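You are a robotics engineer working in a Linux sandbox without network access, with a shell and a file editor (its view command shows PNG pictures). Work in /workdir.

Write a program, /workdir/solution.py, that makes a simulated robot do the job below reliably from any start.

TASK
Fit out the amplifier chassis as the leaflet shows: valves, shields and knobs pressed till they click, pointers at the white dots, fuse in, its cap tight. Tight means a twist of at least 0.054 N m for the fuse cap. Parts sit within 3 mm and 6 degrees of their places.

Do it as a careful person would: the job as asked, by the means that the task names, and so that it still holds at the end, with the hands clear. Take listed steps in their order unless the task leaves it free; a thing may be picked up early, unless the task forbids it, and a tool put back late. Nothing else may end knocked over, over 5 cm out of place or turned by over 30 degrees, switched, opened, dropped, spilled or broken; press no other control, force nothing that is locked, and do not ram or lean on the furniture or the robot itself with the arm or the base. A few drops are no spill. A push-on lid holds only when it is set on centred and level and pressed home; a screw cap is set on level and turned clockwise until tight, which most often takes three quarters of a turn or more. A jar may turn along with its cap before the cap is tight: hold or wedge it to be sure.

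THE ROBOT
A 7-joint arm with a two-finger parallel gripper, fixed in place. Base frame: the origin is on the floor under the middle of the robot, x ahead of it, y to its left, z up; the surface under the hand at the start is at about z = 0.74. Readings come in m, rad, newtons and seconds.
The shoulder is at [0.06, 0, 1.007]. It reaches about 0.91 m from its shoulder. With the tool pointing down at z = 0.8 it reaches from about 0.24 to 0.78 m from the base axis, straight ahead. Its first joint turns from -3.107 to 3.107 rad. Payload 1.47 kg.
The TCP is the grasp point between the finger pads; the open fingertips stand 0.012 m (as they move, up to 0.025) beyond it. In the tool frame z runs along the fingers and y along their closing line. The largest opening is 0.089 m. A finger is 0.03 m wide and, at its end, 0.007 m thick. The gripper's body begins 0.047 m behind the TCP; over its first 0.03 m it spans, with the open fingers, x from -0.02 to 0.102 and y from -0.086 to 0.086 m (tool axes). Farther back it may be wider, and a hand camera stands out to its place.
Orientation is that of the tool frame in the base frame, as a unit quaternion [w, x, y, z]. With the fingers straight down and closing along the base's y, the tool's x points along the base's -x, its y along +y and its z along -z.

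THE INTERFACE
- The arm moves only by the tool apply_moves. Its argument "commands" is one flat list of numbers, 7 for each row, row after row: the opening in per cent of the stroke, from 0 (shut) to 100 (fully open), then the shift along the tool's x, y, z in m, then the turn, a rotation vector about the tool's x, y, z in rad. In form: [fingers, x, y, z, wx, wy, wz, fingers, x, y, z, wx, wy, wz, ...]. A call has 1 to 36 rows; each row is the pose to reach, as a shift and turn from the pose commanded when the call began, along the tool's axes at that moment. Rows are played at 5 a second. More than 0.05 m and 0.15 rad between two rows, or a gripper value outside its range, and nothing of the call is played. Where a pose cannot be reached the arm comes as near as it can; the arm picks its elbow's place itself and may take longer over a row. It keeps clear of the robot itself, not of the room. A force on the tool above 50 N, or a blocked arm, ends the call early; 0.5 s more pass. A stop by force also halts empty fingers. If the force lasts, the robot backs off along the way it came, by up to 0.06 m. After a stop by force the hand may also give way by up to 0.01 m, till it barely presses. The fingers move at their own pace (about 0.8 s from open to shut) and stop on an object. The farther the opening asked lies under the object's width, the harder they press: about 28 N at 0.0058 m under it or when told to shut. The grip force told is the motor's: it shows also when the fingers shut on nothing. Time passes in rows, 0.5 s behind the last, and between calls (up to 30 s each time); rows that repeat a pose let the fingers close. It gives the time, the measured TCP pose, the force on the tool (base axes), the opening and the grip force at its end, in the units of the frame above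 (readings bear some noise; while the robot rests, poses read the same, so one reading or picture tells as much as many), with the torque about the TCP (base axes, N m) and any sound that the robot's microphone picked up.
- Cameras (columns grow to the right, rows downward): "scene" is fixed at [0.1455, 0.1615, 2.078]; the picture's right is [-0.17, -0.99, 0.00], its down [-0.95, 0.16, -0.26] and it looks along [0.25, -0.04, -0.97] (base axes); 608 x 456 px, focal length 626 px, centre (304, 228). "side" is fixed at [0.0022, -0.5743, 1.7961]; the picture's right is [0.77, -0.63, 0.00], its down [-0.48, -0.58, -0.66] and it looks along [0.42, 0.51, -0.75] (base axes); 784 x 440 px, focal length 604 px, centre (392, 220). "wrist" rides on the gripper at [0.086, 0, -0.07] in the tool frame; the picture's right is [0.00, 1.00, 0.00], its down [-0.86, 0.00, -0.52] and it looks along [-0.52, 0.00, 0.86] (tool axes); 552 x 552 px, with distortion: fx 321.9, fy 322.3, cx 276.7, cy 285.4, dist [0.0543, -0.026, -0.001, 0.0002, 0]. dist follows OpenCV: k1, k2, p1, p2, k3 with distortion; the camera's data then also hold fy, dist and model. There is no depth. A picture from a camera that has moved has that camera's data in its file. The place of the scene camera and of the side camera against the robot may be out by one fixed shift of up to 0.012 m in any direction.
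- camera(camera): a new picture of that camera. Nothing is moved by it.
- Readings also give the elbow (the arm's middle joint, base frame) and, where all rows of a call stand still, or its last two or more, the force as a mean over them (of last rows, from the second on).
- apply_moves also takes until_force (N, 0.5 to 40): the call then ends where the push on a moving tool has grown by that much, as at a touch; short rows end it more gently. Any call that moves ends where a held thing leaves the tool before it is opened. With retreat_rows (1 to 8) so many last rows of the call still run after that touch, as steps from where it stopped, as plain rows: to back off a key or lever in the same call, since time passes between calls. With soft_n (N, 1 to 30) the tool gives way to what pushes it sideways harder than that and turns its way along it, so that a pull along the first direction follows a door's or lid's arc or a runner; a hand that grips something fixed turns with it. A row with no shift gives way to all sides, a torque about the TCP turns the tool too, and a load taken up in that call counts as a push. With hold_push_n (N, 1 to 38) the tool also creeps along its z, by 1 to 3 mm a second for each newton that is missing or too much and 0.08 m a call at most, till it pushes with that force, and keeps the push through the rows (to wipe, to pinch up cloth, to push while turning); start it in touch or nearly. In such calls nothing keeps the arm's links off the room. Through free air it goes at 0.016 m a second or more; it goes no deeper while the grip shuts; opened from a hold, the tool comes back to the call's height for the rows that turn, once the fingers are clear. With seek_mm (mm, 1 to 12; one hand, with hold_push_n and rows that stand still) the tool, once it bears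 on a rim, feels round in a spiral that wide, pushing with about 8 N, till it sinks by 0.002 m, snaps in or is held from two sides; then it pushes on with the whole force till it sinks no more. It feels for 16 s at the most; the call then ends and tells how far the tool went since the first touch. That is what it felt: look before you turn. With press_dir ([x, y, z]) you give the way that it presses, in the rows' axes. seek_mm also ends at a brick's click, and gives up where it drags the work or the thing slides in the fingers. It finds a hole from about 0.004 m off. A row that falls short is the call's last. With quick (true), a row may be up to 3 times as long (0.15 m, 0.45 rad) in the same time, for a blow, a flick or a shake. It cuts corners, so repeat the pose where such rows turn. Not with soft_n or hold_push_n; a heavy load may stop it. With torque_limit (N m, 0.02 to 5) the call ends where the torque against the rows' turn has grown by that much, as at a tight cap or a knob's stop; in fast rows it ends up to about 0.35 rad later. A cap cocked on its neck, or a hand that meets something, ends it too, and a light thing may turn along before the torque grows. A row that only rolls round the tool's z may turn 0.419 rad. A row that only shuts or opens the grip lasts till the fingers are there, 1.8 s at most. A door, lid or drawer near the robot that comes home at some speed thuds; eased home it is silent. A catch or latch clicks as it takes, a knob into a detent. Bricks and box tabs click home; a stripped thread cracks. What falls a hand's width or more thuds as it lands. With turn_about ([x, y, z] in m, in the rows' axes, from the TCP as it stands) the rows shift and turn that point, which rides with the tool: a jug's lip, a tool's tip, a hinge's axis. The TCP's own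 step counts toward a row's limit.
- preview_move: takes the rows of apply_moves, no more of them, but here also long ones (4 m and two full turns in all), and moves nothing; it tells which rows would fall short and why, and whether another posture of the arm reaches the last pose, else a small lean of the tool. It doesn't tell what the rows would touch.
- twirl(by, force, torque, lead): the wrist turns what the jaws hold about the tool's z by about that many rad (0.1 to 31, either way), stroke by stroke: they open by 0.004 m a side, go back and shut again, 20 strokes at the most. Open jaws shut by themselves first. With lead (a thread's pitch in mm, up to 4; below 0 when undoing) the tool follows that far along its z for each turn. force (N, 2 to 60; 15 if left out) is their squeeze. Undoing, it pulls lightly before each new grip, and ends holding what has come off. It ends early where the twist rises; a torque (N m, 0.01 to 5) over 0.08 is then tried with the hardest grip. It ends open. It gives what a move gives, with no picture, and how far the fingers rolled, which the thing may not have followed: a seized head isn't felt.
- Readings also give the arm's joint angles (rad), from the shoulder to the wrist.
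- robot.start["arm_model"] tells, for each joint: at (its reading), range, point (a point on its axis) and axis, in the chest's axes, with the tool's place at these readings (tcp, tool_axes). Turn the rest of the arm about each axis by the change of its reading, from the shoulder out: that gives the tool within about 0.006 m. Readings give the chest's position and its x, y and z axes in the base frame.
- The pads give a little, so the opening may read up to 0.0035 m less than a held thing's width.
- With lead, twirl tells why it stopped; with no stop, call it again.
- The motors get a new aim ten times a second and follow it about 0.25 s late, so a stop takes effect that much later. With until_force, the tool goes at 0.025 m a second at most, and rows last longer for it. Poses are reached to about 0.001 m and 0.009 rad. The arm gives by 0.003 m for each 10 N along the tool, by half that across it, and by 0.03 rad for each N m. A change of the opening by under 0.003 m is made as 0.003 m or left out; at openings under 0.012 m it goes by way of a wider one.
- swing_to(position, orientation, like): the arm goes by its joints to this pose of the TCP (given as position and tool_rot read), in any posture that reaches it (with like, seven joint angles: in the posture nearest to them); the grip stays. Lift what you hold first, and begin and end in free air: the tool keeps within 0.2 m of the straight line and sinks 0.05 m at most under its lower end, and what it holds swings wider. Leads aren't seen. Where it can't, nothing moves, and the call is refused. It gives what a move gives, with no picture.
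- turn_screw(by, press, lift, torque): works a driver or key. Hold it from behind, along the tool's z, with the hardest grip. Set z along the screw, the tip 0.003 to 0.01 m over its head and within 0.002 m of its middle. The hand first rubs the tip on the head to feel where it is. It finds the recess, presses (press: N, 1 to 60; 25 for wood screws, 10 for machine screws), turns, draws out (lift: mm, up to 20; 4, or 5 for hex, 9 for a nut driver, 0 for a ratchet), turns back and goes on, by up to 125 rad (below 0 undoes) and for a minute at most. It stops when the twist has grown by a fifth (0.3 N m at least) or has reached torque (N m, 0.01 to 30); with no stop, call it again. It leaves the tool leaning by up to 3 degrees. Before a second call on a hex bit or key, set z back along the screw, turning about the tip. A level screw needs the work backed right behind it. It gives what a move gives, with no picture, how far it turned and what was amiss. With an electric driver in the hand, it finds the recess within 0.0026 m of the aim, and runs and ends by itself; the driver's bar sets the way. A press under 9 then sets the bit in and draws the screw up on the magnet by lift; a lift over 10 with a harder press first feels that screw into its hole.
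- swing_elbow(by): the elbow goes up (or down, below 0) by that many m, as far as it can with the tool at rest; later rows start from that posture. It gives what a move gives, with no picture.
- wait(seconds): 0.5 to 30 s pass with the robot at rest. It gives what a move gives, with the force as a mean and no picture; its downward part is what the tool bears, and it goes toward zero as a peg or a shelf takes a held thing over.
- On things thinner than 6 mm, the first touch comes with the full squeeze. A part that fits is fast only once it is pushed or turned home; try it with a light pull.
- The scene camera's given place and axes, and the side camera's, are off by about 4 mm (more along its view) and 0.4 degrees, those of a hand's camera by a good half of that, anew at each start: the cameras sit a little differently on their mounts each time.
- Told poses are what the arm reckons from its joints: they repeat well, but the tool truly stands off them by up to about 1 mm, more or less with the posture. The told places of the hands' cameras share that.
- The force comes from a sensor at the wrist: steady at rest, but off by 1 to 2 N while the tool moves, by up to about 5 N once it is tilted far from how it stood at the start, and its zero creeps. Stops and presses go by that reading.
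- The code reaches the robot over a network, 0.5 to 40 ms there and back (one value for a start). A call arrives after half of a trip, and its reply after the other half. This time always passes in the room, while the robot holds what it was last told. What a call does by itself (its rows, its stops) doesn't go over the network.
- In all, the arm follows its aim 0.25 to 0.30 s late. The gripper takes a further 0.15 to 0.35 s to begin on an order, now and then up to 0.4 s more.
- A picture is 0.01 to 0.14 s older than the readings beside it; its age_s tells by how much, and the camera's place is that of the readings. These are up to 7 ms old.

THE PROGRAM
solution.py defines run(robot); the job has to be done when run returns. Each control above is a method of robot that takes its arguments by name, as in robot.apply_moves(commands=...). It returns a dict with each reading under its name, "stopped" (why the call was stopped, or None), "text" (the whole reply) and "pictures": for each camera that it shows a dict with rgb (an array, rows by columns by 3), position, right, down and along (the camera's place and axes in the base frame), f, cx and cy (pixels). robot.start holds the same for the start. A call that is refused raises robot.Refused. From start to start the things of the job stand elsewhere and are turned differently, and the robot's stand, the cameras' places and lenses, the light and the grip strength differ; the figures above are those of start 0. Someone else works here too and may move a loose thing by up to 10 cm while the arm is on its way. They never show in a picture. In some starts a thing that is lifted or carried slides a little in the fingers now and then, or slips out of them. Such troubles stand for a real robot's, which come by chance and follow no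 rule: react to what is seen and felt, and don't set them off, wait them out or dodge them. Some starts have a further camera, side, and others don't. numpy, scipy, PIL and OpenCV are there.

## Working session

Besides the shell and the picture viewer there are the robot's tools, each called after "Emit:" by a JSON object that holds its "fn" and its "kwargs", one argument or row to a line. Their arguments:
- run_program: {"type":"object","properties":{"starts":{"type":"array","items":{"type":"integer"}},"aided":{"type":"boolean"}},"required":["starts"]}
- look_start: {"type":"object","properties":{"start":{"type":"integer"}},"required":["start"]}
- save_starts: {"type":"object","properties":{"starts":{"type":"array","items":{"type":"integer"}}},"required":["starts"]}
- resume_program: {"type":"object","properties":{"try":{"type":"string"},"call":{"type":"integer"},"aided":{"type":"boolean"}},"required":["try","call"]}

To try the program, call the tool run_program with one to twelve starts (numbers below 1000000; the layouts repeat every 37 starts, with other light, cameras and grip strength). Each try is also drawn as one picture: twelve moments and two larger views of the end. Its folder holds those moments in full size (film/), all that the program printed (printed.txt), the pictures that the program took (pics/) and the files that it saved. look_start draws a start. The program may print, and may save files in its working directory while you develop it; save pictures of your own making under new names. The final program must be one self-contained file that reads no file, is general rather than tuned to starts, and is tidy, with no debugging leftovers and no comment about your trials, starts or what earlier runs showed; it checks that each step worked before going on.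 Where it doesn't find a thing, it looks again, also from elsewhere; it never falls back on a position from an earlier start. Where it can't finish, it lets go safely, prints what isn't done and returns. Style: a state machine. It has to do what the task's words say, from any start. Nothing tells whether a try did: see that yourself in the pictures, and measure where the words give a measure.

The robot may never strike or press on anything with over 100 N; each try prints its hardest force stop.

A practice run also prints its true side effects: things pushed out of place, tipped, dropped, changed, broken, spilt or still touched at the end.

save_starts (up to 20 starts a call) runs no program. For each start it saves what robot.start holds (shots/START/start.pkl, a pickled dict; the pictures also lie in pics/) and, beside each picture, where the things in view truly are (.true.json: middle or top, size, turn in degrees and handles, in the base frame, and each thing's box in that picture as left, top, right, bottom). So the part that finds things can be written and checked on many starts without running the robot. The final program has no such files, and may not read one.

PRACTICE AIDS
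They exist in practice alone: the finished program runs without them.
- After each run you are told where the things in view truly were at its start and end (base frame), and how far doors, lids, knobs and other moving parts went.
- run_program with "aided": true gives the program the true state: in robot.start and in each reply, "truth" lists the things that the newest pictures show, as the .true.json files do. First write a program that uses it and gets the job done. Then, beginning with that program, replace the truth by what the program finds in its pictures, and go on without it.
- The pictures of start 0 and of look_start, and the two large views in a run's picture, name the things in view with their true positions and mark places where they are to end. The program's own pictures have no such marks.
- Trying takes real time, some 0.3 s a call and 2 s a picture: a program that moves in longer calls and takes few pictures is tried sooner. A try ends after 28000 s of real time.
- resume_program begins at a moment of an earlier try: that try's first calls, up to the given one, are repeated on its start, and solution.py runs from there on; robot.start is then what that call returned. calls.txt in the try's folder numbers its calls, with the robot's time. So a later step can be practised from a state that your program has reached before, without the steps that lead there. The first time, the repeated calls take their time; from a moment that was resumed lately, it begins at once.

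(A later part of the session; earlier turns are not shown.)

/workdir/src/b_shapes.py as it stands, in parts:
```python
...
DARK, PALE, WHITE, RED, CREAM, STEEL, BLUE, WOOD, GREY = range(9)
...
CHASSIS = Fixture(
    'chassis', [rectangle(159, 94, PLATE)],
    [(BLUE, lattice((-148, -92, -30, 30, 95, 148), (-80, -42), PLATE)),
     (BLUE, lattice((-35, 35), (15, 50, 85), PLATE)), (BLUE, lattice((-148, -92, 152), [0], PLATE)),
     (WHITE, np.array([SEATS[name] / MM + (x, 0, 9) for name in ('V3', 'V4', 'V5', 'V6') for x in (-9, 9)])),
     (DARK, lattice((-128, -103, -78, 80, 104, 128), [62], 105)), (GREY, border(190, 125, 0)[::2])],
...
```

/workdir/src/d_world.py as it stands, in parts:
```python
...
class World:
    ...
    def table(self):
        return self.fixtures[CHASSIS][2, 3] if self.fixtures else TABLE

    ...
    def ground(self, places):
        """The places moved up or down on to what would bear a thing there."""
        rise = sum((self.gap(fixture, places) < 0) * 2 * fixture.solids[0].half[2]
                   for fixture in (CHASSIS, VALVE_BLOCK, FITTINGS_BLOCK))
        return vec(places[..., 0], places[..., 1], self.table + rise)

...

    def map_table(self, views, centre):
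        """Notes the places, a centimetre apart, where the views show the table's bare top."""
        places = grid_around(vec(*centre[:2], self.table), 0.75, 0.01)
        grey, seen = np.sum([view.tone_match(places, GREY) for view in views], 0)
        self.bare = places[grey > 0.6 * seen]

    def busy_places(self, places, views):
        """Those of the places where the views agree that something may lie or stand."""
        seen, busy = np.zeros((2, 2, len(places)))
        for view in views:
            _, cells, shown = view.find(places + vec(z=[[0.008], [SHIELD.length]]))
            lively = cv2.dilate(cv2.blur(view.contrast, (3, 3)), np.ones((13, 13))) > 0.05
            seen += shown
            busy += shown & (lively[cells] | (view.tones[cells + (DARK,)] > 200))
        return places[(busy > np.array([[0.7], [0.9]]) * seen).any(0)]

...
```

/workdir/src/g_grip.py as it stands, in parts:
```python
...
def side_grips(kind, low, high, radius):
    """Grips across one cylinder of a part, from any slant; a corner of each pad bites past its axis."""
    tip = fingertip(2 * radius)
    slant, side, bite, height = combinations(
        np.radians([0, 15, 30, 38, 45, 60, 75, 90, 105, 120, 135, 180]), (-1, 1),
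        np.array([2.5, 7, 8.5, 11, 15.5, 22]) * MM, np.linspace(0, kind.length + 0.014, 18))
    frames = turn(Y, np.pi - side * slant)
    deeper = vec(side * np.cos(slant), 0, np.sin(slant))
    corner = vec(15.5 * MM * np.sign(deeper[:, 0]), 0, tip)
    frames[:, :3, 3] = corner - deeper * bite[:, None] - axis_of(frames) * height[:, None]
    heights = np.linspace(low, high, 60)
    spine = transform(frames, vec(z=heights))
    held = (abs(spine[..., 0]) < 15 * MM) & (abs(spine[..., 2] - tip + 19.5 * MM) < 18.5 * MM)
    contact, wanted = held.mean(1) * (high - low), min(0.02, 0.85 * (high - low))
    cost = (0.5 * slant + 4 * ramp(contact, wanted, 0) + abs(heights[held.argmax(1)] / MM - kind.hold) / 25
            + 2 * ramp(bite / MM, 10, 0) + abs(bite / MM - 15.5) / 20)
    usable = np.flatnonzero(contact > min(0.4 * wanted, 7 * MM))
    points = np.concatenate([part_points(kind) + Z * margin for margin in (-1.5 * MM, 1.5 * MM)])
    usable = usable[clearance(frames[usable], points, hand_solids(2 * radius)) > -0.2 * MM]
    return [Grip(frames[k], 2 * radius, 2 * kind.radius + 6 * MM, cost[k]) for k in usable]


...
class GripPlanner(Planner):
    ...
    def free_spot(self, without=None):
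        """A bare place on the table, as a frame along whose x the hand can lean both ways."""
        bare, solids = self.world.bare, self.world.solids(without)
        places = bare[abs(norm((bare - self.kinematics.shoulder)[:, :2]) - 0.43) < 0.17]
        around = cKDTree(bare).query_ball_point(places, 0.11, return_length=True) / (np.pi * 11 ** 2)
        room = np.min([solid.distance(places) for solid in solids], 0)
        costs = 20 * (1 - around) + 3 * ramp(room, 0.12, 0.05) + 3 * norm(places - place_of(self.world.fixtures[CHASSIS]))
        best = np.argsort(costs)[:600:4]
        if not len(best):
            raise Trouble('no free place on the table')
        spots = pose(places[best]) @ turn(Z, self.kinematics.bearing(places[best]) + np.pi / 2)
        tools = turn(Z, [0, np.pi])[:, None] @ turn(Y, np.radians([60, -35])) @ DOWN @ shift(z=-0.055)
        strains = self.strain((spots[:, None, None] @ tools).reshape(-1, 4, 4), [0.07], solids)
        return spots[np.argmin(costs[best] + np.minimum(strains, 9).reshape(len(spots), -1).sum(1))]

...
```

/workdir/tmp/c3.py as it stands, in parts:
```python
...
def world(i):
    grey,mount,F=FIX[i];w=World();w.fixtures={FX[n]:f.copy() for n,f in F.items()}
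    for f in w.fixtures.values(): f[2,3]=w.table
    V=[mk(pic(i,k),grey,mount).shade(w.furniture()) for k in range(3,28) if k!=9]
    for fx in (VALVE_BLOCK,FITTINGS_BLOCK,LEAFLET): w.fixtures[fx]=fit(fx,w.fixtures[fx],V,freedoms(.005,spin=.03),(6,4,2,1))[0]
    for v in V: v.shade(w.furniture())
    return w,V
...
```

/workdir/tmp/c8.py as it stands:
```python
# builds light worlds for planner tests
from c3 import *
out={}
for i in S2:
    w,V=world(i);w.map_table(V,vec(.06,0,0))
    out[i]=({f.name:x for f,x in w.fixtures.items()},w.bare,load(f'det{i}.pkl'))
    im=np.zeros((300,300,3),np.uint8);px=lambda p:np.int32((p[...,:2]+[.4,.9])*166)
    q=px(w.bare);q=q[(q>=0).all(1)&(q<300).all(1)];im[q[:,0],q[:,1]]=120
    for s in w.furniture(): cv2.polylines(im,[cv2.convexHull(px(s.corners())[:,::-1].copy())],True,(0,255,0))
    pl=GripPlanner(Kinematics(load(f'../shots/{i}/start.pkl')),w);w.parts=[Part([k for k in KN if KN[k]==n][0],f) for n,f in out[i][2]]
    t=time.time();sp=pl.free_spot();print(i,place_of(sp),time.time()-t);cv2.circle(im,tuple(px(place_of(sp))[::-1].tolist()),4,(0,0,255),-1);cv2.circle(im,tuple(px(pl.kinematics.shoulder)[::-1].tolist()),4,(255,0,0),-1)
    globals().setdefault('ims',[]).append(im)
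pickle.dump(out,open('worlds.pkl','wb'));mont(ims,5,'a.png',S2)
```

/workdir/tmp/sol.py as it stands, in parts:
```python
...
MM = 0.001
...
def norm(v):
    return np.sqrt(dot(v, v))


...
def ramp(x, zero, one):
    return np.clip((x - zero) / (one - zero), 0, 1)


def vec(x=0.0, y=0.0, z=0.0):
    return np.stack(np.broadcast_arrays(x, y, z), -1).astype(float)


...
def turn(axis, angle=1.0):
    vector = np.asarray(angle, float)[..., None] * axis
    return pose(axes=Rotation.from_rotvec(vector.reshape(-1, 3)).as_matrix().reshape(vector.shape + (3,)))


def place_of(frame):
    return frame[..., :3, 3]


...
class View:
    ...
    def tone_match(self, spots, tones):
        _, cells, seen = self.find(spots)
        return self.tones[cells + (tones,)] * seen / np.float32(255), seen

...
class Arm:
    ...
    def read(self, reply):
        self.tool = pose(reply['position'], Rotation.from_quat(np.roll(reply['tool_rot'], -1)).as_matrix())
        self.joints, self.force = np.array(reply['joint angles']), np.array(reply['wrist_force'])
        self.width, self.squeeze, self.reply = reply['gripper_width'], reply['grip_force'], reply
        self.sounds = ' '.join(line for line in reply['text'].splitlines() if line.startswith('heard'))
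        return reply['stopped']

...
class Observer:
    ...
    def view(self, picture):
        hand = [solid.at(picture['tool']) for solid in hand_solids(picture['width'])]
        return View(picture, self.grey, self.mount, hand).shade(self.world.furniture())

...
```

View /workdir/tmp/a.png

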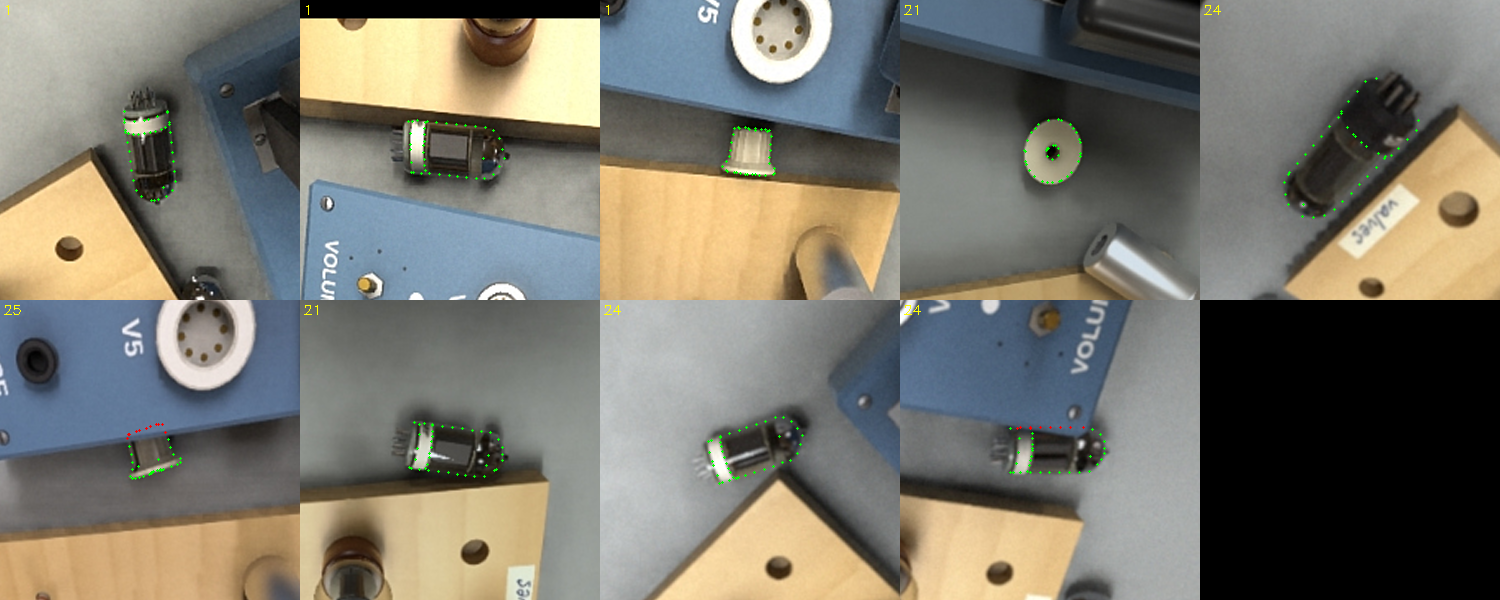

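```bash
cd /workdir && python - <<'E'
s=open('src/g_grip.py').read()
s=s.replace('''    frames = turn(Y, np.pi - side * slant)
''','''    frames, height = turn(Y, np.pi - side * slant), np.where(np.cos(slant) < 0, kind.length - height, height)
''')
s=s.replace("np.radians([0, 15, 30, 38, 45, 60, 75, 90, 105, 120, 135, 180])","np.radians([0, 15, 30, 38, 45, 60, 75, 90, 105, 120, 135, 150, 180])")
s=s.replace('''        places = bare[abs(norm((bare - self.kinematics.shoulder)[:, :2]) - 0.43) < 0.17]
''','''        reach = norm((bare - self.kinematics.shoulder)[:, :2])
        places, reach = bare[abs(reach - 0.44) < 0.17], reach[abs(reach - 0.44) < 0.17]
''').replace('''        costs = 20 * (1 - around) + 3 * ramp(room, 0.12, 0.05) + 3 * norm(places - place_of(self.world.fixtures[CHASSIS]))
''','''        costs = 20 * (1 - around) + 3 * ramp(room, 0.12, 0.05) + 3 * ramp(reach, 0.5, 0.6)
''')
open('src/g_grip.py','w').write(s)
s=open('src/d_world.py').read()
a=s.index("    def map_table");b=s.index("    def busy_places")
s=s[:a]+'''    def map_table(self, views):
        """Notes the places, a centimetre apart, where the views show the bare top of this table."""
        places = place_of(self.fixtures[CHASSIS]) + vec(*np.meshgrid(*[np.arange(-0.6, 0.6, 0.01)] * 2))
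        grey, seen = np.sum([view.tone_match(places, GREY) for view in views], 0)
        covered = self.ground(places)[..., 2] > self.table + MM
        patches = cv2.connectedComponents(np.uint8((grey > 0.6 * seen) | covered))[1]
        self.bare = places[np.isin(patches, patches[covered]) & ~covered]

'''+s[b:]
open('src/d_world.py','w').write(s)
E
./build.sh dev/hook.py dev/q1.py; cd tmp; sed -i 's/w.map_table(V,vec(.06,0,0))/w.map_table(V)/' c8.py; export OMP_NUM_THREADS=1; python c8.py | cut -d']' -f1 | tr '\n' ' '
timeout 500 python c9.py 1 13 14 17 20 22 > o1 & timeout 500 python c9.py 21 24 25 31 33 > o2; wait; cat o1 o2 | sed 's/| fuse p t180 lie(45,135,c1[78].[0-9]) stand(59,30,c9.[0-9]) seat(0,0,c1.9)//'
```

```text
1 [ 0.62 -0.02  0.74 2 [ 0.41 -0.36  0.74 4 [ 0.67 -0.06  0.74 13 [0.6  0.01 0.74 14 [ 0.66 -0.02  0.74 17 [0.36 0.48 0.74 20 [ 0.65 -0.07  0.74 21 [0.67 0.   0.74 22 [0.64 0.04 0.74 24 [ 0.65 -0.07  0.74 25 [ 0.61 -0.01  0.74 31 [0.56 0.06 0.74 33 [0.57 0.02 0.74 
1: | smalle t90 NONE | smalle t90 lieE(0,90,c16.4) seat(45,45,c4.7) | creamb t101 lie(34,135,c16.4) lie(4,105,c9.1) lie(4,105,c9.1) lie(4,105,c9.1) | fuse p t0 seat(0,0,c3.0) | fuse p t180 lie(30,150,c15.9) stand(59,30,c9.9) seat(0,0,c1.9) 51s
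13: | smalle t90 lieE(10,90,c12.7) seat(30,60,c4.6) | smalle t90 lieE(0,90,c13.4) seat(30,60,c4.6) | blacke t92 lie(2,90,c13.6) seat(32,60,c2.8) | creamb t101 lie(4,105,c11.3) lie(4,105,c9.1) lie(4,105,c9.1) lie(4,105,c9.1) | fuse p t180 lie(30,150,c14.6) stand(59,30,c10.1) seat(0,0,c1.9) 50s
14: | smalle t90 lie(10,90,c12.1) seat(30,60,c4.6) | smalle t90 lieE(0,90,c14.1) seat(60,30,c4.5) | shield t90 lie(20,90,c14.9) stand(30,60,c5.1) seat(15,15,c1.2) | shield t90 lie(20,90,c15.2) stand(30,60,c5.1) seat(15,15,c1.2) | red kb t0 stand(0,0,c3.8) stand(0,0,c3.8) stand(0,0,c3.8) stand(0,0,c3.8) | fuse p t180 lie(30,150,c14.2) stand(59,30,c9.4) seat(0,0,c1.9) 56s
17: | smalle t90 seat(30,60,c8.3) | smalle t90 lieE(10,90,c19.2) seat(60,30,c4.8) | shield t112 lie(7,105,c9.8) stand(45,45,c5.1) seat(0,0,c1.1) | shield t68 stand(8,60,c4.4) seat(0,0,c1.1) | blacke t92 lie(13,105,c9.2) seat(32,60,c2.8) | fuse p t0 seat(0,0,c2.8) | fuse p t180 lie(30,150,c15.1) stand(59,30,c9.7) seat(0,0,c1.9) 40s
20: | smalle t90 lie(15,105,c11.3) seat(60,30,c4.6) | shield t112 lie(8,120,c9.1) stand(60,30,c5.1) seat(0,0,c1.1) | shield t68 stand(25,45,c7.0) seat(0,0,c1.1) | blacke t92 NONE | fuse p t180 lie(30,150,c12.8) stand(59,30,c9.3) seat(0,0,c1.9) 39s
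22: | smalle t90 seat(52,38,c8.3) | shield t90 lieE(20,90,c13.8) stand(60,30,c5.2) seat(0,0,c1.1) | shield t90 lieE(20,90,c13.8) stand(45,45,c5.1) seat(0,0,c1.1) | blacke t92 seat(32,60,c3.0) | fuse p t0 seat(0,0,c4.1) | fuse p t180 lie(30,150,c17.2) stand(59,30,c9.3) seat(0,0,c1.9) 36s
21: | smalle t90 lieE(0,90,c14.8) seat(60,30,c4.4) | shield t90 stand(30,60,c9.0) seat(0,0,c1.1) | shield t90 lie(15,75,c9.1) stand(60,30,c4.9) seat(0,0,c1.1) | creamb t180 lie(60,120,c10.5) lie(4,105,c9.1) lie(4,105,c9.1) lie(4,105,c9.1) | fuse p t0 seat(0,0,c2.9) | fuse p t180 lie(30,150,c14.7) stand(59,30,c9.2) seat(0,0,c1.9) 64s
24: | smalle t90 lie(10,90,c16.9) seat(60,30,c4.6) | smalle t90 lieE(0,90,c13.6) seat(60,30,c4.5) | shield t90 lieE(10,90,c14.9) stand(60,30,c5.0) seat(0,0,c1.1) | shield t90 lieE(10,90,c14.9) stand(60,30,c5.0) seat(0,0,c1.1) | blacke t92 NONE | fuse p t180 lie(30,150,c14.6) stand(59,30,c9.6) seat(0,0,c1.9) 41s
25: | smalle t90 seat(45,45,c6.5) | blacke t92 seat(47,45,c2.7) | creamb t101 lie(19,120,c11.9) lie(4,105,c9.1) lie(4,105,c9.1) lie(4,105,c9.1) | fuse p t89 lie(14,75,c10.6) stand(59,30,c10.0) seat(0,0,c1.9) | fuse p t91 lie(1,90,c10.8) stand(59,30,c10.0) seat(0,0,c1.9) 50s
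31: | smalle t90 lieE(0,90,c14.6) seat(30,60,c4.6) | smalle t90 NONE | shield t90 lieE(10,90,c13.8) stand(45,45,c5.5) seat(0,0,c1.1) | shield t90 lieE(10,90,c13.8) stand(45,45,c5.5) seat(0,0,c1.1) | shield t90 stand(60,30,c4.7) seat(0,0,c1.1) | shield t90 stand(52,38,c4.9) seat(0,0,c1.1) | fuse p t180 lie(30,150,c15.1) stand(59,30,c10.2) seat(0,0,c1.9) 49s
33: | shield t106 lie(1,105,c9.1) stand(45,45,c5.4) seat(0,0,c1.1) | shield t74 stand(36,38,c5.6) seat(0,0,c1.1) | blacke t92 lie(10,90,c16.3) seat(32,60,c2.8) | fuse p t180 lie(30,150,c15.2) stand(59,30,c10.2) seat(0,0,c1.9) 40s
```

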